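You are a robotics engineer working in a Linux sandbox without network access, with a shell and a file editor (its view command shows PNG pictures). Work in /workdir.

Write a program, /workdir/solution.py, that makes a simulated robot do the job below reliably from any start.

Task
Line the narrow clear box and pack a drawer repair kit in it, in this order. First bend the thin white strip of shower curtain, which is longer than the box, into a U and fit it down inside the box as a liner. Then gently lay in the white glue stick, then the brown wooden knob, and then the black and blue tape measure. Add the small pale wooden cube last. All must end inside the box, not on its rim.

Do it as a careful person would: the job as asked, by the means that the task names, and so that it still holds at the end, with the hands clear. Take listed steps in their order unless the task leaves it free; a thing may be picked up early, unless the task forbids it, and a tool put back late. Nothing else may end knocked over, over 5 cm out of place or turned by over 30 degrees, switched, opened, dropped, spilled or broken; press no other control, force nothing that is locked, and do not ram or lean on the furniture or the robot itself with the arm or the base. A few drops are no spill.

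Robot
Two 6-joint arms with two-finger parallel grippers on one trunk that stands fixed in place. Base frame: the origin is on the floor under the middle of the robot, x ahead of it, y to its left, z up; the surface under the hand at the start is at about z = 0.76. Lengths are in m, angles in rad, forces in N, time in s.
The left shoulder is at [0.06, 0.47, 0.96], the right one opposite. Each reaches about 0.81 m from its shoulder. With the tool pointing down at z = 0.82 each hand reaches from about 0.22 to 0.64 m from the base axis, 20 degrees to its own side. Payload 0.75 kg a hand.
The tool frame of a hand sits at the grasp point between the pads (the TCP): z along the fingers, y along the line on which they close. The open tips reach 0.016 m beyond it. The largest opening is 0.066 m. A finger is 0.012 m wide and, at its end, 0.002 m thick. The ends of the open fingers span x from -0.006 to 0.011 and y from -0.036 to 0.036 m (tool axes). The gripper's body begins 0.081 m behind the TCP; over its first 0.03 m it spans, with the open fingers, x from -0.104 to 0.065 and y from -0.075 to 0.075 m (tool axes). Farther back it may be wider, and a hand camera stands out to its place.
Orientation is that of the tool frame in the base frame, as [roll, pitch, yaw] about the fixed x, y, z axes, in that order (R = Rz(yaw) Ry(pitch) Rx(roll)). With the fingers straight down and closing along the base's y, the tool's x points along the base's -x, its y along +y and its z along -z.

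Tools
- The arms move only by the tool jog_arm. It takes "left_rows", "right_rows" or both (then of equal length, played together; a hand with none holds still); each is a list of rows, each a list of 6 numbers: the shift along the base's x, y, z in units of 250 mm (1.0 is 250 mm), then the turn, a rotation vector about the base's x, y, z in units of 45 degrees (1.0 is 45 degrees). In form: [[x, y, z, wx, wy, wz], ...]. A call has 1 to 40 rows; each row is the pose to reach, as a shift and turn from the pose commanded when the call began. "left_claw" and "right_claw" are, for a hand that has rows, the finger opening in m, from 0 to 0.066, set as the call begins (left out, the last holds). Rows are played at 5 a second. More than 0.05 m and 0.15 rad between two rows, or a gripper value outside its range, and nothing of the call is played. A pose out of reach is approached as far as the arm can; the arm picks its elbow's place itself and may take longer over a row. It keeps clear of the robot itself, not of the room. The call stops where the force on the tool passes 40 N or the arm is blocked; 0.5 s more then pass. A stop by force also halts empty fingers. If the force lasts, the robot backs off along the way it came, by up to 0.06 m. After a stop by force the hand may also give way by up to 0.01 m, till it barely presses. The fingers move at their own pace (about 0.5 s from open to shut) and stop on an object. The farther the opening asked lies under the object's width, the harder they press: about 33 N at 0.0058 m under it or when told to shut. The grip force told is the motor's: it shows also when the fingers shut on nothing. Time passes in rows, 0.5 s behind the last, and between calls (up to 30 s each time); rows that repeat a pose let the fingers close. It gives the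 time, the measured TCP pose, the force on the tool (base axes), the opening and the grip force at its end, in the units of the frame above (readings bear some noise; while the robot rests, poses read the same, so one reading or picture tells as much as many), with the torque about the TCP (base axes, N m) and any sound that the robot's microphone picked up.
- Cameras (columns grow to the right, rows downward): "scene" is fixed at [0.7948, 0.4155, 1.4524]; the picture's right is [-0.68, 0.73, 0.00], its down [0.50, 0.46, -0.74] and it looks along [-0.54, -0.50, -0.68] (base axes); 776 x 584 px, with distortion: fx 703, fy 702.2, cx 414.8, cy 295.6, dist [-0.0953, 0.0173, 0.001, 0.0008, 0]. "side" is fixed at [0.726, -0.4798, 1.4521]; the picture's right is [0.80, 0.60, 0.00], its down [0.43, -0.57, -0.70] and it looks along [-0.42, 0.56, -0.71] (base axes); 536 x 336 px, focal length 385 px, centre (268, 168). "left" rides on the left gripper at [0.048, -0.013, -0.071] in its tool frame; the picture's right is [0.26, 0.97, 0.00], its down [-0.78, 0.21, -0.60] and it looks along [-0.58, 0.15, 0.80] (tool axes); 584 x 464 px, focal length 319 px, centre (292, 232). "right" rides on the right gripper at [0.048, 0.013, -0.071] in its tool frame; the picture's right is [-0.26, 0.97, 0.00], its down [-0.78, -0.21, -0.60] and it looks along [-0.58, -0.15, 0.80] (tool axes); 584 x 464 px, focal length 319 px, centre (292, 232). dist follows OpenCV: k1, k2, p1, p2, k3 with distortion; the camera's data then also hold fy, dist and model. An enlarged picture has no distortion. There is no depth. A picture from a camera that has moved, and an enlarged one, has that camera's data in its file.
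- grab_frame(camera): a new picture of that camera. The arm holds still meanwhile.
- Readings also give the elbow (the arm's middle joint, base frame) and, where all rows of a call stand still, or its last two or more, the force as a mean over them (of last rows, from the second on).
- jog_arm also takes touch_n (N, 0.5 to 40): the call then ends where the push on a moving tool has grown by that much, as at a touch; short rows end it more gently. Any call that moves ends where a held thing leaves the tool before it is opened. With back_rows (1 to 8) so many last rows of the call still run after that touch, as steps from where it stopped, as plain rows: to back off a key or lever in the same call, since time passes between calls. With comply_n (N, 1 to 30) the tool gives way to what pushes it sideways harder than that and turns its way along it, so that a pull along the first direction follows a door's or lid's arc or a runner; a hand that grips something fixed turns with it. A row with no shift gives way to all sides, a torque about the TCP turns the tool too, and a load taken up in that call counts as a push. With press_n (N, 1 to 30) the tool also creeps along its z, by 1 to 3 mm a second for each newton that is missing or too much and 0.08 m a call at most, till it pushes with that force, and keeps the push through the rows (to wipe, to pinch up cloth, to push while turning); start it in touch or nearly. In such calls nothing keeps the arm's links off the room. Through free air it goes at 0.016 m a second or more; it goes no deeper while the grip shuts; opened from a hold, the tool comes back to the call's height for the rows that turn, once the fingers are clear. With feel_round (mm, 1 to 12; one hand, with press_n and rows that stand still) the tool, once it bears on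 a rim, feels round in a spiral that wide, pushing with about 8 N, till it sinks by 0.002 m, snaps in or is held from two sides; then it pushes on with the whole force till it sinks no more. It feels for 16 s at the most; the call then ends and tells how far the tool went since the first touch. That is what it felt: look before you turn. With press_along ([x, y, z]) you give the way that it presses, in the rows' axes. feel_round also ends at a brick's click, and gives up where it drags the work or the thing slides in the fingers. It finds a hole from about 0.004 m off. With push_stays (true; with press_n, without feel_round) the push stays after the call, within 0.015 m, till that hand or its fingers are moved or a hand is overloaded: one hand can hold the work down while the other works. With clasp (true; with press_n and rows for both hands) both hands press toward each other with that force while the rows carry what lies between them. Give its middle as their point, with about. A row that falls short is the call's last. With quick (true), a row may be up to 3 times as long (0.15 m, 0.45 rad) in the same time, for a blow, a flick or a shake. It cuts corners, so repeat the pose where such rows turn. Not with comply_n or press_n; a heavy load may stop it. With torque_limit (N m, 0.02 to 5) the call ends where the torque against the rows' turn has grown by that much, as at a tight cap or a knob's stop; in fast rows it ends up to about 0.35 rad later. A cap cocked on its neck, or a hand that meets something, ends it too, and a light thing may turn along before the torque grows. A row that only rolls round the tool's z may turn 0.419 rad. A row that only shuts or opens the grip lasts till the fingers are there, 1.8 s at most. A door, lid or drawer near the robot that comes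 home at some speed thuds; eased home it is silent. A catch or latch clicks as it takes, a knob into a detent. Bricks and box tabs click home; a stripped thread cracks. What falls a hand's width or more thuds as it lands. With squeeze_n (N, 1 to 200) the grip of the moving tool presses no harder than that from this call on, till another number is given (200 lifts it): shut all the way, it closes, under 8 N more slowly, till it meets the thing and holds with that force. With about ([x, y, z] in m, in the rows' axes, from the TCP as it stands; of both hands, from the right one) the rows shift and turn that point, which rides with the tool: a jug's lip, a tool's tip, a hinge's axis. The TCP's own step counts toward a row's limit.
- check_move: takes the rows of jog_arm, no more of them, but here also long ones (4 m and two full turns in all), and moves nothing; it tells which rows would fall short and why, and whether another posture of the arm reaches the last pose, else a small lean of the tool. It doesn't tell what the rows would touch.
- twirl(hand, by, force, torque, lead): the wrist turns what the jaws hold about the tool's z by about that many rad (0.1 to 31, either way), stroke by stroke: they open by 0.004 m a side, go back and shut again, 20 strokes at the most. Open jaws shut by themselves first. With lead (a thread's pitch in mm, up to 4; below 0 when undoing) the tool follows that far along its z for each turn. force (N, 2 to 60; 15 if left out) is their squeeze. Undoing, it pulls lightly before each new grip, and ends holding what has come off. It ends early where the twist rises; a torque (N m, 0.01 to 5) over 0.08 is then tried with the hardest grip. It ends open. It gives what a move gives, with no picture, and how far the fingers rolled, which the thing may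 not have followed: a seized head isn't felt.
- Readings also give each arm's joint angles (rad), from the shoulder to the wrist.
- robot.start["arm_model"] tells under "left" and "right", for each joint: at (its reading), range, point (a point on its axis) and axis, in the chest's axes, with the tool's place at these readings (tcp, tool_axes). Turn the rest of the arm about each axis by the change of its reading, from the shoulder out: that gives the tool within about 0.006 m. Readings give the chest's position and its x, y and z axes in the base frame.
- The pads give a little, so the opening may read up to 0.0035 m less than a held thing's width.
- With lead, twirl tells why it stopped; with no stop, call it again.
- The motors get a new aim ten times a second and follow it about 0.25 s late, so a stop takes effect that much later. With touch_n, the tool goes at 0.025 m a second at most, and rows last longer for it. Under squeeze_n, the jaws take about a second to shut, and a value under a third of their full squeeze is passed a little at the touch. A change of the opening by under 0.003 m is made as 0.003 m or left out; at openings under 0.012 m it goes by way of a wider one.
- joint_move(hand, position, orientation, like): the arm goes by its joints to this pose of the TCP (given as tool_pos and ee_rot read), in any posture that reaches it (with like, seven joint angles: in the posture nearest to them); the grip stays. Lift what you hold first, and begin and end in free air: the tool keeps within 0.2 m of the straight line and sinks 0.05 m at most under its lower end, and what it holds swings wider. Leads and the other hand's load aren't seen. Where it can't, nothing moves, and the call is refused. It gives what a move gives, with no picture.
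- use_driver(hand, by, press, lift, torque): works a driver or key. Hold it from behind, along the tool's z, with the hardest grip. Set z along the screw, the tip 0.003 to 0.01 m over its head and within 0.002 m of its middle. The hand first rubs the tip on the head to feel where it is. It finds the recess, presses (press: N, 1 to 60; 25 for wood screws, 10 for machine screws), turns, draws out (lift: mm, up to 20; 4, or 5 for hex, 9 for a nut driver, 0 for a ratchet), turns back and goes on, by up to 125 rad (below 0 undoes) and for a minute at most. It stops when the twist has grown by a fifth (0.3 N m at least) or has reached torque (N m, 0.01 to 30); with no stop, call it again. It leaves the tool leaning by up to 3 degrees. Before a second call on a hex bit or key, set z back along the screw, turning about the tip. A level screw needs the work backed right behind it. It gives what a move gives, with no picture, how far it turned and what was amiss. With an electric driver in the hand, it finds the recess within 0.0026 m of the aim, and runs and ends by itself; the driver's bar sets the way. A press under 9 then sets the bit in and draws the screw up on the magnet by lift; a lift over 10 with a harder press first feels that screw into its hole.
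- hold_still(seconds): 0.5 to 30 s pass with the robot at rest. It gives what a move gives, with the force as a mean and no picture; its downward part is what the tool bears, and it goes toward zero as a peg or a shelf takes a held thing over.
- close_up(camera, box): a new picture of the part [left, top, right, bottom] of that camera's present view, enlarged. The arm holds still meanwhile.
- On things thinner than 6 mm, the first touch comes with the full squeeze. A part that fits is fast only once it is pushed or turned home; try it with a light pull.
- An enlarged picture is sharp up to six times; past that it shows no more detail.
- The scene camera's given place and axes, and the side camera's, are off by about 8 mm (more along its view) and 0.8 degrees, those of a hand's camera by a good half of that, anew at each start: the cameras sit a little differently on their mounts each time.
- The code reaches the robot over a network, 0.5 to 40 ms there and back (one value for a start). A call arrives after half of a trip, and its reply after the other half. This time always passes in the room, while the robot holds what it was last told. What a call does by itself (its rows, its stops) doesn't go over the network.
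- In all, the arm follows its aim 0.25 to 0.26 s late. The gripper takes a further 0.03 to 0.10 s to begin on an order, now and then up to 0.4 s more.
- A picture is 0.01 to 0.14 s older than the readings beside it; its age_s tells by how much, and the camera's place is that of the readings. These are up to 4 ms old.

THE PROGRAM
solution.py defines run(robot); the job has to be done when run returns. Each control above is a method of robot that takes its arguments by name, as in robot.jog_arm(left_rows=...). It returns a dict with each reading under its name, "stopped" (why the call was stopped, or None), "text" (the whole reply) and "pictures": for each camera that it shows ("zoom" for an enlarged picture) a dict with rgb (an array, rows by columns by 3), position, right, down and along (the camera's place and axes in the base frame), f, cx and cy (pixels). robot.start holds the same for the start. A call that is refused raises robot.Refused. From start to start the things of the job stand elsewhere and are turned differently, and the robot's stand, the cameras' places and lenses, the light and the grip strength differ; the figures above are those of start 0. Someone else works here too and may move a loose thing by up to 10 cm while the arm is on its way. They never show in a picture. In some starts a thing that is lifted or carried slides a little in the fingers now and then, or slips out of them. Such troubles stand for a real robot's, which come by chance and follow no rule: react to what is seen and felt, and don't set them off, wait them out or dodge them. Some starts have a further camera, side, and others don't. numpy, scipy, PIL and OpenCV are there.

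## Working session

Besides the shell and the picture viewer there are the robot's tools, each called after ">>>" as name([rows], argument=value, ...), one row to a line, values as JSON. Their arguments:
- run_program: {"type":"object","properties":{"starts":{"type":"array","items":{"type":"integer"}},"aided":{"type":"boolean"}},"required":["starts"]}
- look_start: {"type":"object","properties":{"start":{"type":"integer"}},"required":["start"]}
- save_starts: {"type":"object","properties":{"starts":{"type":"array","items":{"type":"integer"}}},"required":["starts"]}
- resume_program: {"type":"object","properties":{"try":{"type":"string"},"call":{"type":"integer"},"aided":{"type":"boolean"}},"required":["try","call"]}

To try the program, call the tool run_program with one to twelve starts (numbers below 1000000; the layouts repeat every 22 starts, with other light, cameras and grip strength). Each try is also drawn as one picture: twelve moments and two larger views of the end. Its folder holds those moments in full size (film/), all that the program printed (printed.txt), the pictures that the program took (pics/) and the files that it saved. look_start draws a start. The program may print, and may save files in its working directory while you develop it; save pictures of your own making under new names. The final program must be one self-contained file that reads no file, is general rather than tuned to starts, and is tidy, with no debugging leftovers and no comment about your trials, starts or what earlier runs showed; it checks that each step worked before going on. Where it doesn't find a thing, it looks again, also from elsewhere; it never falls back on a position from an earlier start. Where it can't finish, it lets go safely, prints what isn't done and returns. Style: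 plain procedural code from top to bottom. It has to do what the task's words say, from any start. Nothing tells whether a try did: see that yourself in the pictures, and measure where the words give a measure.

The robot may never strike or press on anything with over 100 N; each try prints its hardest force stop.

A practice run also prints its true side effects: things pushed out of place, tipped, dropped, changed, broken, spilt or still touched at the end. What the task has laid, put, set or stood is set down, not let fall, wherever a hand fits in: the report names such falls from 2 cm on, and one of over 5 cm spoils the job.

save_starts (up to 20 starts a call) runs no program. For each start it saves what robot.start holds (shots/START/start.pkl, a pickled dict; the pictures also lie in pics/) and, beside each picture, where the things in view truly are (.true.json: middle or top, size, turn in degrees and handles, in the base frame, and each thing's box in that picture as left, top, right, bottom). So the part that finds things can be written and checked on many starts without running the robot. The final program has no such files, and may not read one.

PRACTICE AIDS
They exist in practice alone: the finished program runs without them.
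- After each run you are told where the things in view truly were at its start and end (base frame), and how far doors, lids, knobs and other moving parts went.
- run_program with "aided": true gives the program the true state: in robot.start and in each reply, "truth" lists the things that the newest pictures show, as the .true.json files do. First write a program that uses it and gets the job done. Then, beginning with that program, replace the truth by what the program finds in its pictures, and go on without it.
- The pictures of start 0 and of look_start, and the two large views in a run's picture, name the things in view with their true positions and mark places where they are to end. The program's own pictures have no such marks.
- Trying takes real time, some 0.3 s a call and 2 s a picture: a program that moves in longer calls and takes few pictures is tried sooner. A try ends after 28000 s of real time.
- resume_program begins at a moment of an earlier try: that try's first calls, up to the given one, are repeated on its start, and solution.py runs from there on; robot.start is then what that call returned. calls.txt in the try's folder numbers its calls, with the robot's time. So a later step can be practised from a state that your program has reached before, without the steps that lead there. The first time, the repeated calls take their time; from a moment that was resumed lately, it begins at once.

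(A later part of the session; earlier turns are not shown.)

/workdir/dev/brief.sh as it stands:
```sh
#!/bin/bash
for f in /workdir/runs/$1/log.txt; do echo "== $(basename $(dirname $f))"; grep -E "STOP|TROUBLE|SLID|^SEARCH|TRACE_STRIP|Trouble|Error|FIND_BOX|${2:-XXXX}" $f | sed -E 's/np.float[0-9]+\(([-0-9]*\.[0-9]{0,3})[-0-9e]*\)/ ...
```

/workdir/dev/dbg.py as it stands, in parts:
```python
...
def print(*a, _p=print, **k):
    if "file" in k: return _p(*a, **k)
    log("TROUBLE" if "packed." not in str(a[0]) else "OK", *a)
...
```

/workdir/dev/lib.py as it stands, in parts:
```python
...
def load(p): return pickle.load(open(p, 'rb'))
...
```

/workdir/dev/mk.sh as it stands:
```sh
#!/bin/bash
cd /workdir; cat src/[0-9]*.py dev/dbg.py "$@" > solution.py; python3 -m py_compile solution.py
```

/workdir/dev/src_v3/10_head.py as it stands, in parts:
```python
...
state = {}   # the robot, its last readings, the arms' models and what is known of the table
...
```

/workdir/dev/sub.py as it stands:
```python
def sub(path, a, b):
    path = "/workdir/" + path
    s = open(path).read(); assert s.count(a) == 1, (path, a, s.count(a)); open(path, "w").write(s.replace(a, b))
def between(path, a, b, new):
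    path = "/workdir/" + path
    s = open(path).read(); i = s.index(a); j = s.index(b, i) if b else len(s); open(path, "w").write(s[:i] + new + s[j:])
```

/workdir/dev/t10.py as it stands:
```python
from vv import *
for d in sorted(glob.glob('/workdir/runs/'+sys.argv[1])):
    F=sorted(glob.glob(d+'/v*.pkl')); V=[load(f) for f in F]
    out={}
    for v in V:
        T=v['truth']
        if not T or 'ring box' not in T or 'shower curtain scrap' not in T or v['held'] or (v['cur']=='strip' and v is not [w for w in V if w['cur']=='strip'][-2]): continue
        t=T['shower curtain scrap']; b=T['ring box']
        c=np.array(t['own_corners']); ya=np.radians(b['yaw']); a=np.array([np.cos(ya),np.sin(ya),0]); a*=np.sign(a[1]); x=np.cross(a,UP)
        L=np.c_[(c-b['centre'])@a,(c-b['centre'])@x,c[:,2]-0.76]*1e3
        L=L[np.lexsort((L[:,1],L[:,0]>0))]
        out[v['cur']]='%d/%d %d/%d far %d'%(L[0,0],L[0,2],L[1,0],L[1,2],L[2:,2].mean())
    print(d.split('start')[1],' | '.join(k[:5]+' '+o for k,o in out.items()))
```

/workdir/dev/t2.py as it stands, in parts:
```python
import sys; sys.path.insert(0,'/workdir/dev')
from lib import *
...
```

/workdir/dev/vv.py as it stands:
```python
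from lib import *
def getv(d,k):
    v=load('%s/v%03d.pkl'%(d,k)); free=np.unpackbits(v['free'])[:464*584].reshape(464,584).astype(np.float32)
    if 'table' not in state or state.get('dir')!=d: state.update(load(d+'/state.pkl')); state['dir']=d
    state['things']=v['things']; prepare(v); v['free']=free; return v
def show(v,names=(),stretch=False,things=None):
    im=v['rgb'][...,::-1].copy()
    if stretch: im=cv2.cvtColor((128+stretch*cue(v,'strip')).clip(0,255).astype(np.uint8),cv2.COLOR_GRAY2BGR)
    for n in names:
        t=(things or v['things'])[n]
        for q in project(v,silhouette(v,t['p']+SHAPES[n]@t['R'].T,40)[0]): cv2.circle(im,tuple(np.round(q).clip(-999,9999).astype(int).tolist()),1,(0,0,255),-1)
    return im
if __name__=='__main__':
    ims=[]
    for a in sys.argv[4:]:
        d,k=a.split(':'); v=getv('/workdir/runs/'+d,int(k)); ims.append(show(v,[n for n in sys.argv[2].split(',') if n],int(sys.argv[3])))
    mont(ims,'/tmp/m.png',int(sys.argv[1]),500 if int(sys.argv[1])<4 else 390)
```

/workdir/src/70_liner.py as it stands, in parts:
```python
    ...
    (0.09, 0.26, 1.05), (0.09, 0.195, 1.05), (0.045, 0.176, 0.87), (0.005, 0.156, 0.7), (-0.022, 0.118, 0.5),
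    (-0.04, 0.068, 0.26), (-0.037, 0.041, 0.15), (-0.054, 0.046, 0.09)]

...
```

View /tmp/m.png

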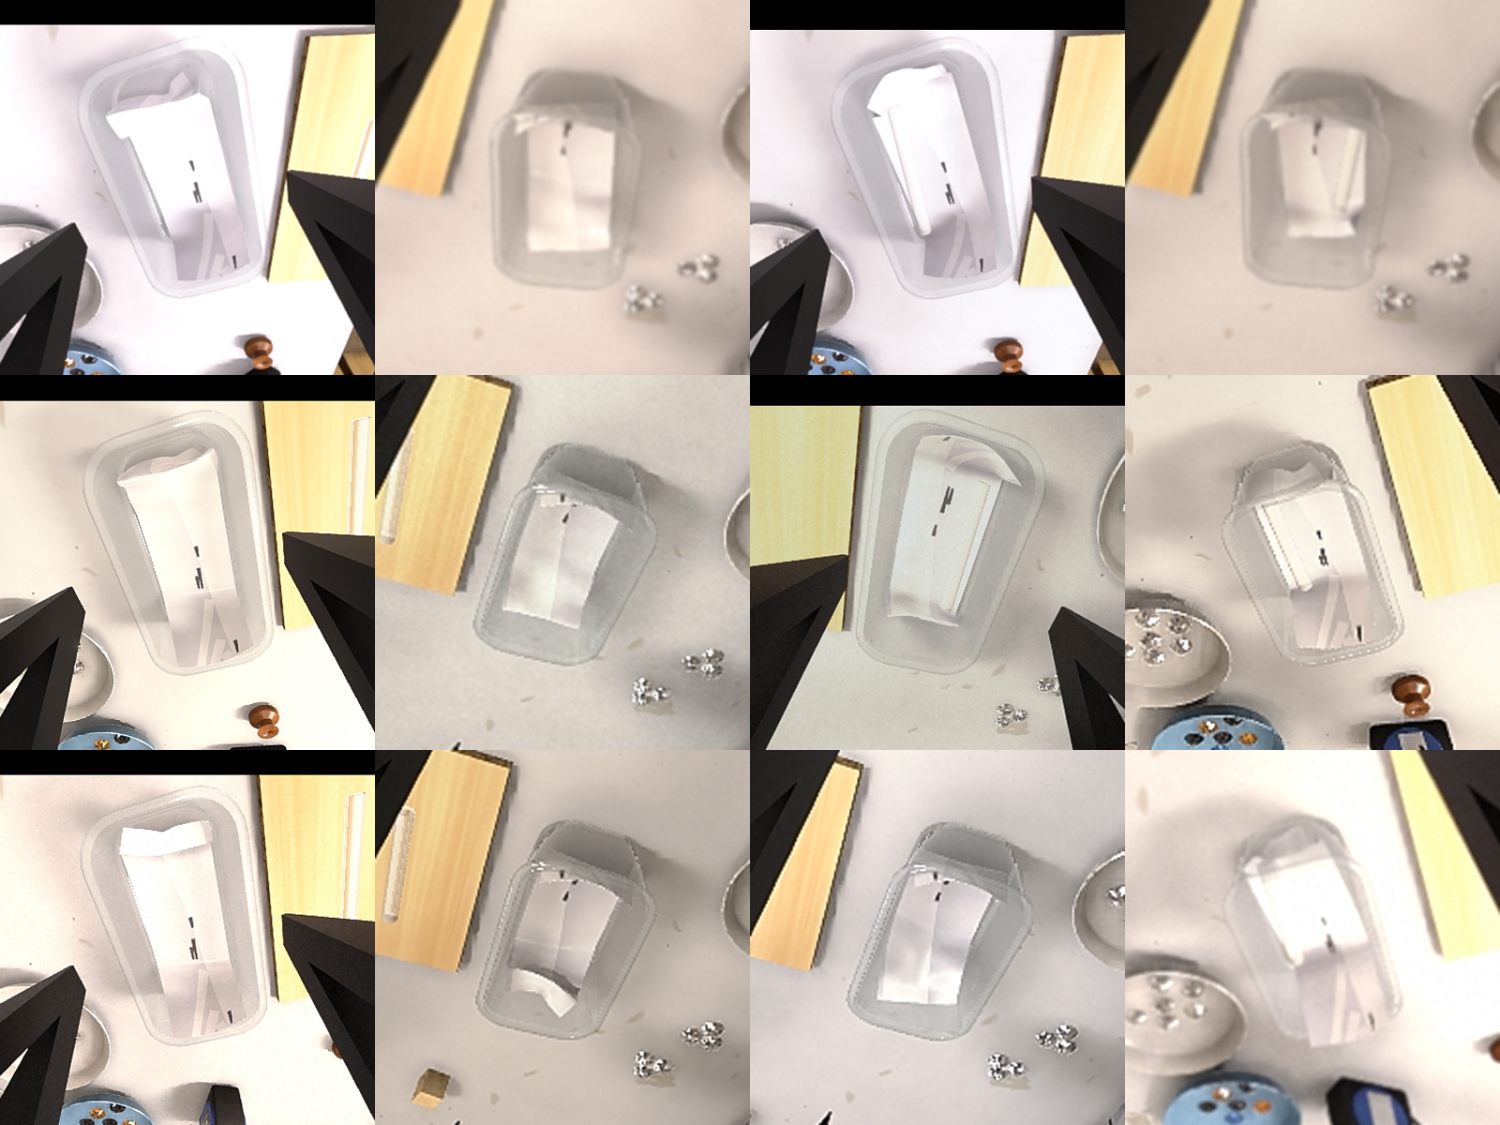

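```bash
cd /workdir && OMP_NUM_THREADS=1 python3 dev/t10.py '032*' | cut -c1-200; ls runs | cut -c1-3 | uniq -c | tail -12 | tr '\n' ' '; for r in 029 030 031; do grep -h -A2 "^DRAPE = " runs/${r}_*/solution.py | sort | uniq -c | tail -3; done; OMP_NUM_THREADS=1 python3 dev/t10.py '030*' | cut -c1-200
```

```text
44 strip -64/66 -76/71 far 35 | stick -63/65 -76/71 far 31
45 strip -75/64 -71/27 far 32 | stick -74/61 -71/24 far 30
46 strip -73/62 -71/32 far 30 | stick -56/67 -79/65 far 28 | knob -57/58 -79/68 far 28 | tape -58/59 -79/67 far 28 | cube -58/59 -79/67 far 28
47 strip -74/63 -70/30 far 33 | stick -65/63 -71/30 far 30 | knob -74/61 -70/24 far 31 | tape -73/61 -69/24 far 29 | cube -73/61 -70/24 far 29
48 strip 75/22 71/0 far 32
49 strip -74/58 -70/29 far 36 | stick -45/44 -60/9 far 34 | knob -27/4 -60/8 far 34 | tape -27/4 -59/9 far 31 | cube -27/4 -59/9 far 31
50 strip -75/65 -71/64 far 33 | stick -74/62 -71/64 far 30 | knob -73/63 -69/64 far 30 | tape -74/61 -69/63 far 30 | cube -73/61 -69/63 far 30
51 strip -64/53 -74/59 far 50 | stick -62/49 -74/58 far 41 | knob -62/46 -74/53 far 41 | tape -61/47 -73/53 far 38 | cube -62/47 -73/53 far 37
52 strip -59/49 -69/15 far 53 | stick -53/28 -69/6 far 46 | knob -56/31 -70/6 far 46 | tape -56/32 -70/6 far 44 | cube -56/32 -70/7 far 44
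53 strip -62/42 -74/58 far 57 | stick -64/41 -70/56 far 50
54 strip -68/54 -72/58 far 50 | stick -67/55 -70/59 far 38 | knob -66/54 -70/58 far 38 | tape -65/56 -71/59 far 31 | cube -65/55 -71/59 far 32
55 strip -71/35 -60/28 far 36 | stick -71/34 -57/26 far 32 | knob -66/30 -60/22 far 32 | tape -63/30 -63/26 far 28 | cube -62/30 -64/26 far 28
      6 023       6 024       8 025       7 026       6 027       8 028      12 029      12 030       8 031      12 032      12 033      12 040      12     (0.09, 0.26, 1.05), (0.09, 0.195, 1.05), (0.045, 0.176, 0.87), (0.005, 0.156, 0.7), (-0.022, 0.118, 0.5),
     11 --
     12 DRAPE = [   # the fingertips' way along the box, their height over the table, and how far the hand tilts back
     12     (0.09, 0.26, 1.05), (0.09, 0.195, 1.05), (0.045, 0.176, 0.87), (0.005, 0.156, 0.7), (-0.022, 0.118, 0.5),
     11 --
     12 DRAPE = [   # the fingertips' way along the box, their height over the table, and how far the hand tilts back
      8     (0.09, 0.26, 1.05), (0.09, 0.195, 1.05), (0.045, 0.176, 0.87), (0.005, 0.156, 0.7), (-0.022, 0.118, 0.5),
      7 --
      8 DRAPE = [   # the fingertips' way along the box, their height over the table, and how far the hand tilts back
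13 
17 
19 strip -73/73 -71/66 far 34 | after -73/73 -71/66 far 34
22 strip -72/62 -75/60 far 54 | after -72/62 -75/60 far 54
26 strip -41/6 -15/5 far 21 | after -41/6 -15/5 far 21
27 strip -197/0 -137/0 far 0
28 strip -72/74 -78/68 far 35 | after -72/74 -78/68 far 35
29 strip -40/51 -49/61 far 46 | after -40/51 -49/61 far 46
30 strip -64/56 -74/62 far 50 | after -64/56 -74/62 far 50
33 strip 150/15 175/19 far 1
35 strip -45/52 -42/55 far 47 | after -45/52 -42/55 far 47
36 strip -57/61 -74/58 far 48 | after -57/61 -74/58 far 48
```

```bash
cd /workdir && cat > /tmp/p1.py <<'EOF'
import sys; sys.path.insert(0, "/workdir/dev")
from sub import *
sub("src/70_liner.py", "(-0.037, 0.041, 0.15), (-0.054, 0.046, 0.09)]", "(-0.038, 0.044, 0.15), (-0.057, 0.052, 0.05)]")
EOF
python3 /tmp/p1.py; cat dev/lib.py dev/t2.py dev/t8.py; ls runs | grep -E "start(65|255|210|275|214|316|318|230|317|294)$"
```

```text
import glob, pickle, time, sys
for _f in sorted(glob.glob('/workdir/src/[0-9]*.py')): exec(compile(open(_f).read(), _f, 'exec'))
np.set_printoptions(suppress=True, linewidth=200, precision=4)
from mont import mont
def load(p): return pickle.load(open(p, 'rb'))
def rectify(v, origin, ex, ey, w, h, res=0.0002, grid=0.01):
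    a = np.arange(-w, w, res); b = np.arange(-h, h, res)
    P = np.array(origin) + a[None, :, None] * np.array(ex) + b[:, None, None] * np.array(ey)
    uv = project(v, P).astype(np.float32)
    im = cv2.remap(v['rgb'], uv[..., 0], uv[..., 1], cv2.INTER_CUBIC)[..., ::-1].copy()
    if grid:
        for x in np.arange(-0.2, 0.2, grid):
            for y in np.arange(-0.2, 0.2, grid):
                if abs(x) < w and abs(y) < h:
                    cv2.circle(im, (int(round((x + w) / res)), int(round((y + h) / res))), 3 if abs(x) < 1e-6 or abs(y) < 1e-6 else 1, (0, 0, 255), -1)
    return im
import sys; sys.path.insert(0,'/workdir/dev')
from lib import *
from data import *
NAMES=dict(box='ring box',strip='shower curtain scrap',stick='glue stick',knob='old wooden knob',tape='tape measure',cube='wooden block')
def tyaw(n,t):
    if n=='strip':
        c=np.array(t['own_corners']); d=c[2]-c[1]; return np.degrees(np.arctan2(d[1],d[0]))
    return t['yaw']+(90 if n=='stick' else 0)
def setup(d):
    state.clear(); state.update(load(d+'/state.pkl')); st,views=load(d+'/survey.pkl')
    for v in views: v['C'],v['R']=place_camera(v,state[v['hand']]['error']); prepare(v)
    return views
if __name__=='__main__':
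  for d in surveys():
    views=setup(d); s,T=truth_of(d); print('start',s)
    for n in sys.argv[1:] or NAMES:
        t0=time.time(); t=T[NAMES[n]]
        c=candidates(n,views,(0.2,-0.55),(0.56,0.45),state['table']+(0.009 if n=='stick' else 0))
        t1=time.time()
        F=[fit(n,views,p,R) for p,R in c]
        f=F[0]; per=90 if n=='cube' else 180
        dy=(np.degrees(np.arctan2(f['R'][1,0],f['R'][0,0]))-tyaw(n,t)+per/2)%per-per/2
        print('  %-5s'%n,'err',((f['p']-t['centre'])[:2]*1e3).round(1),'yaw %.1f'%dy,'coarse',((c[0][0]-f['p'])[:2]*1e3).round(0),' '.join('%.2f/%.1f'%(g['clear'],g['seen']) for g in F),'t %.1f %.1f'%(t1-t0,time.time()-t1))
from t2 import *
for d in sorted(glob.glob('/workdir/runs/'+sys.argv[1]))[int(sys.argv[2])::2]:
    views=setup(d); s,T=truth_of('start%d'%(int(d.split('start')[1])%22)); o='%3d'%int(d.split('start')[1]); t0=time.time(); state['things']={}; state['packed']=[]
    for n in NAMES:
        f=find(n,views); t=T[NAMES[n]]
        if f: note(n,f); o+='|%s %.0f z%.0f %s%.2f'%(n[:3],np.linalg.norm(f['p'][:2]-t['centre'][:2])*1e3,(f['p'][2]-state['table'])*1e3,'FALLEN ' if f['R'][2,2]<.9 else '',f['clear'])
        else: o+=' | %s NONE'%n
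    f=find('folded strip',views); g=find('folded strip',without(views,{'strip':state['things']['strip']}))
    print(o,'t%.0f'%(time.time()-t0),plan_liner('strip',[]),'%.2f'%f['clear'] if f else None,g and (g['p'].round(2),g['sides'].round(2)),flush=True)
033_start65
```

```bash
cd /workdir && dev/mk.sh
```

```text
(no output)
```

>>> run_program(starts=[255,210,275,214,316,318,230,317,294,87], aided=true)

```text
start 255: the program ran to its end; ended at 364 s after 302 calls; force stops 0; side effects: none; picture: runs/041_start255/film.png
truly, at the start (base frame, m): shower curtain scrap middle [0.37, -0.2, 0.761], its own corners [[0.264, -0.178, 0.76], [0.268, -0.238, 0.76], [0.476, -0.222, 0.76], [0.472, -0.162, 0.76]], 100% lying open; ring box top [0.4, 0.0, 0.764], turned -90.0 degrees; glue stick middle [0.28, 0.0, 0.774], turned 0.0 degrees; old wooden knob middle [0.367, 0.214, 0.773], turned 37.0 degrees; tape measure middle [0.384, 0.288, 0.793], turned 168.0 degrees; wooden block middle [0.454, -0.413, 0.772], turned -78.0 degrees; ring box middle [0.4, 0.0, 0.79], turned -90.0 degrees; trial board middle [0.28, 0.0, 0.764], turned -90.0 degrees; gem cluster middle [0.524, -0.178, 0.763], turned -15.0 degrees; gem cluster middle [0.552, -0.116, 0.763], turned -70.0 degrees; gem cluster middle [0.537, -0.337, 0.763], turned 40.0 degrees; clear gem middle [0.528, 0.063, 0.767], turned -137.0 degrees; clear gem middle [0.536, 0.088, 0.767], turned 155.0 degrees; black gem middle [0.532, 0.205, 0.767], turned 67.0 degrees; clear gem middle [0.549, 0.047, 0.767], turned -8.0 degrees; white dish middle [0.555, 0.075, 0.773], turned -90.0 degrees
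truly, at the end (base frame, m): shower curtain scrap middle [0.398, 0.0, 0.774], its own corners [[0.387, -0.073, 0.806], [0.426, -0.064, 0.801], [0.424, 0.067, 0.804], [0.37, 0.061, 0.805]], 69% lying open; ring box top [0.4, 0.0, 0.764], turned -90.0 degrees; glue stick middle [0.419, 0.0, 0.77], turned 4.0 degrees; old wooden knob middle [0.397, -0.037, 0.778], turned 81.0 degrees; tape measure middle [0.395, 0.026, 0.798], turned 91.0 degrees; wooden block middle [0.4, -0.038, 0.803], turned 1.0 degrees; ring box middle [0.4, 0.0, 0.79], turned -90.0 degrees; orange gem middle [0.53, 0.242, 0.767], turned 91.0 degrees; black gem middle [0.532, 0.205, 0.767], turned 67.0 degrees; gem cluster middle [0.537, -0.337, 0.763], turned 40.0 degrees; gem cluster middle [0.524, -0.178, 0.763], turned -15.0 degrees; black gem middle [0.552, 0.231, 0.767], turned -136.0 degrees; blue dish middle [0.555, 0.225, 0.773], turned -90.0 degrees; blue gem middle [0.563, 0.252, 0.767], turned -90.0 degrees; orange gem middle [0.559, 0.209, 0.767], turned -83.0 degrees; green dish middle [0.555, 0.375, 0.773], turned -90.0 degrees

start 210: the program ran to its end; ended at 401 s after 360 calls; force stops 0; side effects: none; picture: runs/041_start210/film.png
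truly, at the start (base frame, m): shower curtain scrap middle [0.42, -0.15, 0.761], its own corners [[0.314, -0.128, 0.76], [0.318, -0.188, 0.76], [0.526, -0.172, 0.76], [0.522, -0.112, 0.76]], 100% lying open; ring box top [0.463, 0.02, 0.764], turned 100.0 degrees; glue stick middle [0.33, 0.05, 0.774], turned 0.0 degrees; old wooden knob middle [0.331, 0.224, 0.773], turned -45.0 degrees; tape measure middle [0.412, 0.243, 0.793], turned 69.0 degrees; wooden block middle [0.45, -0.229, 0.772], turned 47.0 degrees; ring box middle [0.463, 0.02, 0.79], turned 100.0 degrees; trial board middle [0.33, 0.05, 0.764], turned -90.0 degrees; clear gem middle [0.578, 0.113, 0.767], turned -137.0 degrees; clear gem middle [0.586, 0.138, 0.767], turned 155.0 degrees; black gem middle [0.582, 0.255, 0.767], turned 67.0 degrees; orange gem middle [0.58, 0.292, 0.767], turned 91.0 degrees; white dish middle [0.605, 0.125, 0.773], turned -90.0 degrees; clear gem middle [0.607, 0.121, 0.767], turned -133.0 degrees; clear gem middle [0.599, 0.097, 0.767], turned -8.0 degrees; clear gem middle [0.614, 0.143, 0.767], turned -67.0 degrees
truly, at the end (base frame, m): shower curtain scrap middle [0.465, 0.018, 0.775], its own corners [[0.444, -0.046, 0.802], [0.492, -0.05, 0.805], [0.487, 0.081, 0.807], [0.431, 0.086, 0.81]], 69% lying open; ring box top [0.463, 0.019, 0.764], turned 99.0 degrees; glue stick middle [0.488, 0.025, 0.77], turned 9.0 degrees; old wooden knob middle [0.465, -0.024, 0.778], turned -2.0 degrees; tape measure middle [0.461, 0.036, 0.798], turned 99.0 degrees; wooden block middle [0.464, -0.024, 0.803], turned 115.0 degrees; ring box middle [0.463, 0.019, 0.79], turned 99.0 degrees; orange gem middle [0.58, 0.292, 0.767], turned 91.0 degrees; gem cluster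 middle [0.587, -0.287, 0.763], turned 40.0 degrees; black gem middle [0.582, 0.255, 0.767], turned 67.0 degrees; black gem middle [0.602, 0.281, 0.767], turned -136.0 degrees; blue dish middle [0.605, 0.275, 0.773], turned -90.0 degrees; orange gem middle [0.609, 0.259, 0.767], turned -83.0 degrees; gem cluster middle [0.574, -0.128, 0.763], turned -15.0 degrees; blue gem middle [0.613, 0.302, 0.767], turned -90.0 degrees; black gem middle [0.629, 0.273, 0.767], turned 165.0 degrees
truly, parts that move: glue gun switch slides from 0 (shut) to 10 (open) mm: 0 at the start, 0 to 0 on the way, 0 at the end

start 275: the program ran to its end; ended at 351 s after 293 calls; force stops 0; side effects: none; picture: runs/041_start275/film.png
truly, at the start (base frame, m): shower curtain scrap middle [0.37, -0.2, 0.761], its own corners [[0.264, -0.178, 0.76], [0.268, -0.238, 0.76], [0.476, -0.222, 0.76], [0.472, -0.162, 0.76]], 100% lying open; ring box top [0.416, 0.009, 0.764], turned -92.0 degrees; glue stick middle [0.28, 0.0, 0.774], turned 0.0 degrees; old wooden knob middle [0.302, 0.233, 0.773], turned -107.0 degrees; tape measure middle [0.434, 0.258, 0.793], turned 138.0 degrees; wooden block middle [0.299, -0.357, 0.772], turned -76.0 degrees; ring box middle [0.416, 0.009, 0.79], turned -92.0 degrees; trial board middle [0.28, 0.0, 0.764], turned -90.0 degrees; gem cluster middle [0.524, -0.178, 0.763], turned -15.0 degrees; gem cluster middle [0.552, -0.116, 0.763], turned -70.0 degrees; clear gem middle [0.528, 0.063, 0.767], turned -137.0 degrees; clear gem middle [0.549, 0.047, 0.767], turned -8.0 degrees; black gem middle [0.532, 0.205, 0.767], turned 67.0 degrees; orange gem middle [0.53, 0.242, 0.767], turned 91.0 degrees; clear gem middle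 [0.536, 0.088, 0.767], turned 155.0 degrees; white dish middle [0.555, 0.075, 0.773], turned -90.0 degrees
truly, at the end (base frame, m): shower curtain scrap middle [0.416, 0.004, 0.765], its own corners [[0.389, -0.021, 0.767], [0.44, -0.032, 0.765], [0.444, 0.067, 0.784], [0.395, 0.073, 0.781]], 62% lying open; ring box top [0.416, 0.009, 0.764], turned -92.0 degrees; glue stick middle [0.434, 0.004, 0.77], turned -2.0 degrees; old wooden knob middle [0.407, -0.037, 0.778], turned -59.0 degrees; tape measure middle [0.413, 0.029, 0.798], turned 88.0 degrees; wooden block middle [0.405, -0.029, 0.804], turned 13.0 degrees; ring box middle [0.416, 0.009, 0.79], turned -92.0 degrees; orange gem middle [0.53, 0.242, 0.767], turned 91.0 degrees; gem cluster middle [0.524, -0.178, 0.763], turned -15.0 degrees; black gem middle [0.532, 0.205, 0.767], turned 67.0 degrees; gem cluster middle [0.537, -0.337, 0.763], turned 40.0 degrees; black gem middle [0.552, 0.231, 0.767], turned -136.0 degrees; blue dish middle [0.555, 0.225, 0.773], turned -90.0 degrees; blue gem middle [0.563, 0.252, 0.767], turned -90.0 degrees; orange gem middle [0.559, 0.209, 0.767], turned -83.0 degrees; green dish middle [0.555, 0.375, 0.773], turned -90.0 degrees

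start 214: the program ran to its end; ended at 540 s after 443 calls; force stops 4, the hardest at 40 N; side effects: none; picture: runs/041_start214/film.png
truly, at the start (base frame, m): shower curtain scrap middle [0.42, -0.15, 0.761], its own corners [[0.314, -0.128, 0.76], [0.318, -0.188, 0.76], [0.526, -0.172, 0.76], [0.522, -0.112, 0.76]], 100% lying open; ring box top [0.464, 0.084, 0.764], turned 83.0 degrees; glue stick middle [0.33, 0.05, 0.774], turned 0.0 degrees; old wooden knob middle [0.356, 0.228, 0.773], turned 144.0 degrees; tape measure middle [0.467, 0.341, 0.793], turned 160.0 degrees; wooden block middle [0.325, -0.266, 0.772], turned 86.0 degrees; ring box middle [0.464, 0.084, 0.79], turned 83.0 degrees; trial board middle [0.33, 0.05, 0.764], turned -90.0 degrees; black gem middle [0.582, 0.255, 0.767], turned 67.0 degrees; clear gem middle [0.586, 0.138, 0.767], turned 154.0 degrees; clear gem middle [0.578, 0.113, 0.767], turned -137.0 degrees; orange gem middle [0.58, 0.292, 0.767], turned 91.0 degrees; white dish middle [0.605, 0.125, 0.773], turned -90.0 degrees; blue dish middle [0.605, 0.275, 0.773], turned -90.0 degrees; black gem middle [0.602, 0.281, 0.767], turned -136.0 degrees; orange gem middle [0.609, 0.259, 0.767], turned -83.0 degrees
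truly, at the end (base frame, m): shower curtain scrap middle [0.461, 0.066, 0.776], its own corners [[0.432, 0.017, 0.788], [0.478, 0.014, 0.783], [0.491, 0.134, 0.79], [0.444, 0.147, 0.787]], 69% lying open; ring box top [0.46, 0.08, 0.764], turned 86.0 degrees; glue stick middle [0.477, 0.08, 0.77], turned -7.0 degrees; old wooden knob middle [0.449, 0.041, 0.778], turned 168.0 degrees; tape measure middle [0.458, 0.103, 0.798], turned 84.0 degrees; wooden block middle [0.452, 0.047, 0.803], turned 85.0 degrees; ring box middle [0.46, 0.08, 0.79], turned 86.0 degrees; orange gem middle [0.58, 0.292, 0.767], turned 91.0 degrees; black gem middle [0.582, 0.255, 0.767], turned 67.0 degrees; gem cluster middle [0.587, -0.287, 0.763], turned 40.0 degrees; black gem middle [0.602, 0.281, 0.767], turned -136.0 degrees; green dish middle [0.605, 0.425, 0.773], turned -90.0 degrees; blue dish middle [0.605, 0.275, 0.773], turned -90.0 degrees; blue gem middle [0.613, 0.302, 0.767], turned -90.0 degrees; gem cluster middle [0.574, -0.128, 0.763], turned -15.0 degrees; orange gem middle [0.609, 0.259, 0.767], turned -83.0 degrees
truly, parts that move: glue gun switch slides from 0 (shut) to 10 (open) mm: 0 at the start, 0 to 0 on the way, 0 at the end

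start 316: the program ran to its end; ended at 343 s after 301 calls; force stops 0; side effects: none; picture: runs/041_start316/film.png
truly, at the start (base frame, m): shower curtain scrap middle [0.37, -0.2, 0.761], its own corners [[0.264, -0.178, 0.76], [0.268, -0.238, 0.76], [0.476, -0.222, 0.76], [0.472, -0.162, 0.76]], 100% lying open; ring box top [0.408, -0.045, 0.764], turned 100.0 degrees; glue stick middle [0.28, 0.0, 0.774], turned 0.0 degrees; old wooden knob middle [0.315, 0.176, 0.773], turned 58.0 degrees; tape measure middle [0.443, 0.179, 0.793], turned -78.0 degrees; wooden block middle [0.354, -0.292, 0.772], turned 98.0 degrees; ring box middle [0.408, -0.045, 0.79], turned 100.0 degrees; trial board middle [0.28, 0.0, 0.764], turned -90.0 degrees; gem cluster middle [0.537, -0.337, 0.763], turned 40.0 degrees; gem cluster middle [0.524, -0.178, 0.763], turned -15.0 degrees; gem cluster middle [0.562, -0.395, 0.763], turned -82.0 degrees; gem cluster middle [0.552, -0.116, 0.763], turned -70.0 degrees; clear gem middle [0.528, 0.063, 0.767], turned -137.0 degrees; clear gem middle [0.536, 0.088, 0.767], turned 155.0 degrees; clear gem middle [0.549, 0.047, 0.767], turned -8.0 degrees; white dish middle [0.555, 0.075, 0.773], turned -90.0 degrees
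truly, at the end (base frame, m): shower curtain scrap middle [0.408, -0.055, 0.775], its own corners [[0.394, -0.11, 0.782], [0.441, -0.106, 0.776], [0.422, 0.022, 0.796], [0.37, 0.009, 0.799]], 69% lying open; ring box top [0.409, -0.046, 0.764], turned 100.0 degrees; glue stick middle [0.391, -0.05, 0.77], turned -170.0 degrees; old wooden knob middle [0.421, -0.083, 0.778], turned 85.0 degrees; tape measure middle [0.409, -0.025, 0.798], turned -79.0 degrees; wooden block middle [0.421, -0.085, 0.803], turned -170.0 degrees; ring box middle [0.409, -0.046, 0.79], turned 100.0 degrees; gem cluster middle [0.537, -0.337, 0.763], turned 40.0 degrees; orange gem middle [0.53, 0.242, 0.767], turned 91.0 degrees; black gem middle [0.532, 0.205, 0.767], turned 67.0 degrees; black gem middle [0.552, 0.231, 0.767], turned -136.0 degrees; blue dish middle [0.555, 0.225, 0.773], turned -90.0 degrees; orange gem middle [0.559, 0.209, 0.767], turned -83.0 degrees; blue gem middle [0.563, 0.252, 0.767], turned -90.0 degrees; gem cluster middle [0.562, -0.395, 0.763], turned -82.0 degrees; gem cluster middle [0.524, -0.178, 0.763], turned -15.0 degrees

start 318: the program ran to its end; ended at 332 s after 286 calls; force stops 0; side effects: none; picture: runs/041_start318/film.png
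truly, at the start (base frame, m): shower curtain scrap middle [0.37, -0.2, 0.761], its own corners [[0.264, -0.178, 0.76], [0.268, -0.238, 0.76], [0.476, -0.222, 0.76], [0.472, -0.162, 0.76]], 100% lying open; ring box top [0.415, -0.02, 0.764], turned -76.0 degrees; glue stick middle [0.28, 0.0, 0.774], turned 0.0 degrees; old wooden knob middle [0.333, 0.202, 0.773], turned -175.0 degrees; tape measure middle [0.332, 0.273, 0.793], turned 48.0 degrees; wooden block middle [0.274, -0.264, 0.772], turned 139.0 degrees; ring box middle [0.415, -0.02, 0.79], turned -76.0 degrees; trial board middle [0.28, 0.0, 0.764], turned -90.0 degrees; clear gem middle [0.528, 0.063, 0.767], turned -137.0 degrees; clear gem middle [0.536, 0.088, 0.767], turned 154.0 degrees; black gem middle [0.532, 0.205, 0.767], turned 67.0 degrees; white dish middle [0.555, 0.075, 0.773], turned -90.0 degrees; clear gem middle [0.549, 0.047, 0.767], turned -8.0 degrees; clear gem middle [0.557, 0.071, 0.767], turned -133.0 degrees; clear gem middle [0.564, 0.093, 0.767], turned -67.0 degrees; orange gem middle [0.53, 0.242, 0.767], turned 91.0 degrees
truly, at the end (base frame, m): shower curtain scrap middle [0.414, -0.024, 0.776], its own corners [[0.414, -0.096, 0.813], [0.455, -0.078, 0.807], [0.427, 0.047, 0.804], [0.373, 0.036, 0.808]], 70% lying open; ring box top [0.415, -0.02, 0.764], turned -76.0 degrees; glue stick middle [0.437, -0.012, 0.77], turned 18.0 degrees; old wooden knob middle [0.426, -0.055, 0.778], turned -120.0 degrees; tape measure middle [0.408, -0.002, 0.798], turned -77.0 degrees; wooden block middle [0.422, -0.056, 0.803], turned -167.0 degrees; ring box middle [0.415, -0.02, 0.79], turned -76.0 degrees; orange gem middle [0.53, 0.242, 0.767], turned 91.0 degrees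; gem cluster middle [0.537, -0.337, 0.763], turned 40.0 degrees; black gem middle [0.532, 0.205, 0.767], turned 67.0 degrees; black gem middle [0.552, 0.231, 0.767], turned -136.0 degrees; blue dish middle [0.555, 0.225, 0.773], turned -90.0 degrees; gem cluster middle [0.524, -0.178, 0.763], turned -15.0 degrees; blue gem middle [0.563, 0.252, 0.767], turned -90.0 degrees; orange gem middle [0.559, 0.209, 0.767], turned -83.0 degrees; black gem middle [0.579, 0.223, 0.767], turned 165.0 degrees

start 230: the program ran to its end; ended at 335 s after 291 calls; force stops 0; side effects: none; picture: runs/041_start230/film.png
truly, at the start (base frame, m): shower curtain scrap middle [0.37, -0.2, 0.761], its own corners [[0.264, -0.178, 0.76], [0.268, -0.238, 0.76], [0.476, -0.222, 0.76], [0.472, -0.162, 0.76]], 100% lying open; ring box top [0.415, -0.02, 0.764], turned -76.0 degrees; glue stick middle [0.28, 0.0, 0.774], turned 0.0 degrees; old wooden knob middle [0.333, 0.202, 0.773], turned -175.0 degrees; tape measure middle [0.332, 0.273, 0.793], turned 48.0 degrees; wooden block middle [0.274, -0.264, 0.772], turned 139.0 degrees; ring box middle [0.415, -0.02, 0.79], turned -76.0 degrees; trial board middle [0.28, 0.0, 0.764], turned -90.0 degrees; gem cluster middle [0.524, -0.178, 0.763], turned -15.0 degrees; gem cluster middle [0.552, -0.116, 0.763], turned -70.0 degrees; clear gem middle [0.528, 0.063, 0.767], turned -137.0 degrees; clear gem middle [0.536, 0.088, 0.767], turned 154.0 degrees; gem cluster middle [0.537, -0.337, 0.763], turned 40.0 degrees; black gem middle [0.532, 0.205, 0.767], turned 67.0 degrees; orange gem middle [0.53, 0.242, 0.767], turned 91.0 degrees; white dish middle [0.555, 0.075, 0.773], turned -90.0 degrees
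truly, at the end (base frame, m): shower curtain scrap middle [0.417, -0.026, 0.776], its own corners [[0.419, -0.089, 0.82], [0.458, -0.06, 0.808], [0.425, 0.047, 0.798], [0.373, 0.033, 0.799]], 68% lying open; ring box top [0.415, -0.02, 0.764], turned -76.0 degrees; glue stick middle [0.435, -0.013, 0.77], turned -165.0 degrees; old wooden knob middle [0.42, -0.055, 0.778], turned -122.0 degrees; tape measure middle [0.405, 0.0, 0.798], turned -77.0 degrees; wooden block middle [0.42, -0.058, 0.803], turned 178.0 degrees; ring box middle [0.415, -0.02, 0.79], turned -76.0 degrees; orange gem middle [0.53, 0.242, 0.767], turned 91.0 degrees; gem cluster middle [0.537, -0.337, 0.763], turned 40.0 degrees; black gem middle [0.532, 0.205, 0.767], turned 67.0 degrees; black gem middle [0.552, 0.231, 0.767], turned -136.0 degrees; blue dish middle [0.555, 0.225, 0.773], turned -90.0 degrees; gem cluster middle [0.524, -0.178, 0.763], turned -15.0 degrees; blue gem middle [0.563, 0.252, 0.767], turned -90.0 degrees; orange gem middle [0.559, 0.209, 0.767], turned -83.0 degrees; black gem middle [0.579, 0.223, 0.767], turned 165.0 degrees

start 317: the program ran to its end; ended at 364 s after 306 calls; force stops 0; side effects: none; picture: runs/041_start317/film.png
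truly, at the start (base frame, m): shower curtain scrap middle [0.37, -0.15, 0.761], its own corners [[0.264, -0.128, 0.76], [0.268, -0.188, 0.76], [0.476, -0.172, 0.76], [0.472, -0.112, 0.76]], 100% lying open; ring box top [0.4, 0.05, 0.764], turned -90.0 degrees; glue stick middle [0.28, 0.05, 0.774], turned 0.0 degrees; old wooden knob middle [0.278, 0.33, 0.773], turned 89.0 degrees; tape measure middle [0.444, 0.32, 0.793], turned 0.0 degrees; wooden block middle [0.255, -0.248, 0.772], turned 109.0 degrees; ring box middle [0.4, 0.05, 0.79], turned -90.0 degrees; trial board middle [0.28, 0.05, 0.764], turned -90.0 degrees; gem cluster middle [0.524, -0.128, 0.763], turned -15.0 degrees; gem cluster middle [0.552, -0.066, 0.763], turned -70.0 degrees; clear gem middle [0.528, 0.113, 0.767], turned -137.0 degrees; clear gem middle [0.536, 0.138, 0.767], turned 155.0 degrees; clear gem middle [0.549, 0.097, 0.767], turned -8.0 degrees; black gem middle [0.532, 0.255, 0.767], turned 67.0 degrees; gem cluster middle [0.537, -0.287, 0.763], turned 40.0 degrees; white dish middle [0.555, 0.125, 0.773], turned -90.0 degrees
truly, at the end (base frame, m): shower curtain scrap middle [0.403, 0.044, 0.774], its own corners [[0.37, -0.01, 0.803], [0.419, -0.022, 0.813], [0.43, 0.11, 0.799], [0.376, 0.115, 0.798]], 67% lying open; ring box top [0.4, 0.05, 0.764], turned -90.0 degrees; glue stick middle [0.425, 0.051, 0.77], turned 3.0 degrees; old wooden knob middle [0.399, 0.011, 0.778], turned 140.0 degrees; tape measure middle [0.398, 0.072, 0.798], turned -90.0 degrees; wooden block middle [0.394, 0.013, 0.803], turned -167.0 degrees; ring box middle [0.4, 0.05, 0.79], turned -90.0 degrees; orange gem middle [0.53, 0.292, 0.767], turned 91.0 degrees; black gem middle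 [0.532, 0.255, 0.767], turned 67.0 degrees; gem cluster middle [0.537, -0.287, 0.763], turned 40.0 degrees; black gem middle [0.552, 0.281, 0.767], turned -136.0 degrees; blue dish middle [0.555, 0.275, 0.773], turned -90.0 degrees; blue gem middle [0.563, 0.302, 0.767], turned -90.0 degrees; orange gem middle [0.559, 0.259, 0.767], turned -83.0 degrees; gem cluster middle [0.524, -0.128, 0.763], turned -15.0 degrees; green dish middle [0.555, 0.425, 0.773], turned -90.0 degrees
truly, parts that move: glue gun switch slides from 0 (shut) to 10 (open) mm: 0 at the start, 0 to 0 on the way, 0 at the end

start 294: the program ran to its end; ended at 359 s after 319 calls; force stops 0; side effects: none; picture: runs/041_start294/film.png
truly, at the start (base frame, m): shower curtain scrap middle [0.37, -0.2, 0.761], its own corners [[0.264, -0.178, 0.76], [0.268, -0.238, 0.76], [0.476, -0.222, 0.76], [0.472, -0.162, 0.76]], 100% lying open; ring box top [0.408, -0.045, 0.764], turned 100.0 degrees; glue stick middle [0.28, 0.0, 0.774], turned 0.0 degrees; old wooden knob middle [0.315, 0.176, 0.773], turned 58.0 degrees; tape measure middle [0.443, 0.179, 0.793], turned -78.0 degrees; wooden block middle [0.354, -0.292, 0.772], turned 98.0 degrees; ring box middle [0.408, -0.045, 0.79], turned 100.0 degrees; trial board middle [0.28, 0.0, 0.764], turned -90.0 degrees; gem cluster middle [0.524, -0.178, 0.763], turned -15.0 degrees; clear gem middle [0.528, 0.063, 0.767], turned -137.0 degrees; clear gem middle [0.536, 0.088, 0.767], turned 154.0 degrees; black gem middle [0.532, 0.205, 0.767], turned 67.0 degrees; white dish middle [0.555, 0.075, 0.773], turned -90.0 degrees; clear gem middle [0.549, 0.047, 0.767], turned -8.0 degrees; clear gem middle [0.557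, 0.071, 0.767], turned -133.0 degrees; clear gem middle [0.564, 0.093, 0.767], turned -67.0 degrees
truly, at the end (base frame, m): shower curtain scrap middle [0.411, -0.047, 0.776], its own corners [[0.393, -0.112, 0.807], [0.437, -0.114, 0.812], [0.429, 0.02, 0.806], [0.375, 0.017, 0.805]], 69% lying open; ring box top [0.409, -0.045, 0.764], turned 100.0 degrees; glue stick middle [0.388, -0.047, 0.77], turned 10.0 degrees; old wooden knob middle [0.421, -0.081, 0.778], turned 87.0 degrees; tape measure middle [0.411, -0.023, 0.798], turned -82.0 degrees; wooden block middle [0.42, -0.079, 0.803], turned -171.0 degrees; ring box middle [0.409, -0.045, 0.79], turned 100.0 degrees; gem cluster middle [0.537, -0.337, 0.763], turned 40.0 degrees; orange gem middle [0.53, 0.242, 0.767], turned 91.0 degrees; black gem middle [0.532, 0.205, 0.767], turned 67.0 degrees; black gem middle [0.552, 0.231, 0.767], turned -136.0 degrees; blue dish middle [0.555, 0.225, 0.773], turned -90.0 degrees; gem cluster middle [0.524, -0.178, 0.763], turned -15.0 degrees; orange gem middle [0.559, 0.209, 0.767], turned -83.0 degrees; blue gem middle [0.563, 0.252, 0.767], turned -90.0 degrees; gem cluster middle [0.562, -0.396, 0.763], turned -82.0 degrees

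start 87: the program ran to its end; ended at 406 s after 340 calls; force stops 0; side effects: none; picture: runs/041_start87/film.png
truly, at the start (base frame, m): shower curtain scrap middle [0.37, -0.2, 0.761], its own corners [[0.264, -0.178, 0.76], [0.268, -0.238, 0.76], [0.476, -0.222, 0.76], [0.472, -0.162, 0.76]], 100% lying open; ring box top [0.424, -0.019, 0.764], turned 97.0 degrees; glue stick middle [0.28, 0.0, 0.774], turned 0.0 degrees; old wooden knob middle [0.459, 0.112, 0.773], turned -105.0 degrees; tape measure middle [0.445, 0.201, 0.793], turned -79.0 degrees; wooden block middle [0.444, -0.358, 0.772], turned 120.0 degrees; ring box middle [0.424, -0.019, 0.79], turned 97.0 degrees; trial board middle [0.28, 0.0, 0.764], turned -90.0 degrees; clear gem middle [0.528, 0.063, 0.767], turned -137.0 degrees; clear gem middle [0.536, 0.088, 0.767], turned 154.0 degrees; white dish middle [0.555, 0.075, 0.773], turned -90.0 degrees; clear gem middle [0.549, 0.047, 0.767], turned -8.0 degrees; clear gem middle [0.557, 0.071, 0.767], turned -133.0 degrees; black gem middle [0.532, 0.205, 0.767], turned 67.0 degrees; clear gem middle [0.564, 0.093, 0.767], turned -67.0 degrees; orange gem middle [0.53, 0.242, 0.767], turned 91.0 degrees
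truly, at the end (base frame, m): shower curtain scrap middle [0.424, -0.025, 0.777], its own corners [[0.416, -0.093, 0.817], [0.461, -0.079, 0.817], [0.441, 0.047, 0.798], [0.388, 0.038, 0.802]], 70% lying open; ring box top [0.424, -0.019, 0.764], turned 97.0 degrees; glue stick middle [0.442, -0.012, 0.77], turned 7.0 degrees; old wooden knob middle [0.425, -0.057, 0.778], turned -72.0 degrees; tape measure middle [0.419, 0.002, 0.798], turned -83.0 degrees; wooden block middle [0.429, -0.042, 0.803], turned -174.0 degrees; ring box middle [0.424, -0.019, 0.79], turned 97.0 degrees; orange gem middle [0.53, 0.242, 0.767], turned 91.0 degrees; black gem middle [0.532, 0.205, 0.767], turned 67.0 degrees; black gem middle [0.552, 0.231, 0.767], turned -136.0 degrees; blue dish middle [0.555, 0.225, 0.773], turned -90.0 degrees; gem cluster middle [0.537, -0.337, 0.763], turned 40.0 degrees; blue gem middle [0.563, 0.252, 0.767], turned -90.0 degrees; orange gem middle [0.559, 0.209, 0.767], turned -83.0 degrees; gem cluster middle [0.524, -0.178, 0.763], turned -15.0 degrees; black gem middle [0.579, 0.223, 0.767], turned 165.0 degrees
truly, parts that move: glue gun switch slides from 0 (shut) to 10 (open) mm: 0 at the start, 0 to 0 on the way, 0 at the end
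```

```bash
cd /workdir && dev/brief.sh '041*' '^OK';  OMP_NUM_THREADS=1 python3 dev/t10.py '041*' | sed -E 's/\| knob.*\| cube/| cube/'; for d in runs/041*; do python3 -c "
import pickle,sys; print('%.4f'%pickle.load(open('$d/state.pkl','rb'))['table'],end=' ')"; done
```

```text
== 041_start210
(0.028, 0.785);(-0.005, 0.999);(0.001, 0.999);(-0.001, 0.999);TROUBLE Packing the tape: something is in the tape's way;SEARCH tape #252;SEARCH -> tape;OK The box is lined and packed.;
== 041_start214
(0.030, 0.963);(-0.008, 0.999);(0.013, 0.774);(-0.004, 0.999);STOP call 265 stopped in row 1 (right hand): the force on the tool passed its limit at 40 N ;TROUBLE Packing the cube: the right arm was stopped: stopped in row 1 (right hand): the force on the tool passed its limit at 40 N;SEARCH cube #281;SEARCH -> cube;STOP call 311 stopped in row 1 (right hand): the force on the tool passed its limit at 40 N ;TROUBLE Packing the cube: the right arm was stopped: stopped in row 1 (right hand): the force on the tool passed its limit at 40 N;SEARCH cube #327;SEARCH -> cube;TROUBLE Packing the cube: the cube is not where it was;SEARCH cube #348;SEARCH -> cube;STOP call 377 stopped in row 1 (right hand): the force on the tool passed its limit at 40 N ;TROUBLE Packing the cube: the right arm was stopped: stopped in row 1 (right hand): the force on the tool passed its limit at 40 N;SEARCH cube #392;SEARCH -> cube;STOP call 423 stopped (right hand): the force on the tool passed its limit at 40 N ;OK The box is lined and packed.;
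== 041_start230
(0.027, 0.670);(-0.001, 0.998);(-0.001, 0.999);(4.163, 0.995);OK The box is lined and packed.;
== 041_start255
(0.013, 0.642);(0.001, 0.999);(0.004, 0.996);(0.006, 0.992);TROUBLE Packing the knob: the knob is not where it was;SEARCH knob #163;SEARCH -> knob;OK The box is lined and packed.;
== 041_start275
(0.010, 0.956);(0.001, 0.999);(0.003, 0.999);(0.001, 0.995);SLID tape [-0.  -0.1 -6.2] [0. 0. 0.];SLID cube [-0. -0. -4.] [0. 0. 0.];OK The box is lined and packed.;
== 041_start294
(0.019, 0.999);(-0.001, 0.998);(4.163, 0.999);(-0.004, 0.996);OK The box is lined and packed.;
== 041_start316
(0.016, 0.999);(0.001, 0.999);(0.006, 0.999);(0.004, 0.996);OK The box is lined and packed.;
== 041_start317
(0.012, 0.998);(0.001, 0.999);(0.001, 0.999);(-0.001, 0.999);TROUBLE Packing the knob: the knob is not where it was;SEARCH knob #163;SEARCH -> knob;OK The box is lined and packed.;
== 041_start318
(0.009, 0.999);(0.003, 0.999);(0.004, 0.999);(0.004, 0.915);SLID tape [ 0.   0.  -6.3] [0. 0. 0.];OK The box is lined and packed.;
== 041_start87
(0.018, 0.998);(0.003, 0.999);(0.004, 0.999);(0.004, 0.988);SEARCH cube #276;TROUBLE The cube was let go in the box and is not on the table, but it does not show clearly.;OK The box is lined and packed.;
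210 strip -61/50 -72/34 far 56 | stick -61/48 -73/48 far 47 | cube -61/42 -72/45 far 48
214 strip -66/31 -63/26 far 30 | stick -66/31 -62/24 far 28 | cube -64/28 -64/23 far 28
230 strip -71/38 -61/27 far 50 | stick -73/53 -65/26 far 41 | cube -67/59 -49/48 far 38
255 strip -70/53 -70/50 far 56 | stick -71/47 -65/41 far 52 | cube -73/46 -64/41 far 44
275 strip -66/39 -62/23 far 34 | stick -28/24 -39/6 far 25 | cube -30/7 -40/5 far 22
294 strip -62/52 -73/56 far 56 | stick -63/48 -73/52 far 50 | cube -63/47 -72/52 far 45
316 strip -58/33 -70/27 far 45 | stick -58/22 -67/18 far 38 | cube -60/22 -64/16 far 37
317 strip -63/54 -72/35 far 51 | stick -54/53 -70/51 far 42 | cube -60/43 -72/52 far 38
318 strip -56/61 -73/55 far 54 | stick -73/55 -61/47 far 48 | cube -73/52 -65/47 far 46
87 strip -72/39 -59/34 far 47 | stick -73/57 -63/58 far 42 | cube -72/56 -64/56 far 40
0.7610 0.7604 0.7610 0.7598 0.7614 0.7594 0.7602 0.7576 0.7604 0.7626 
```

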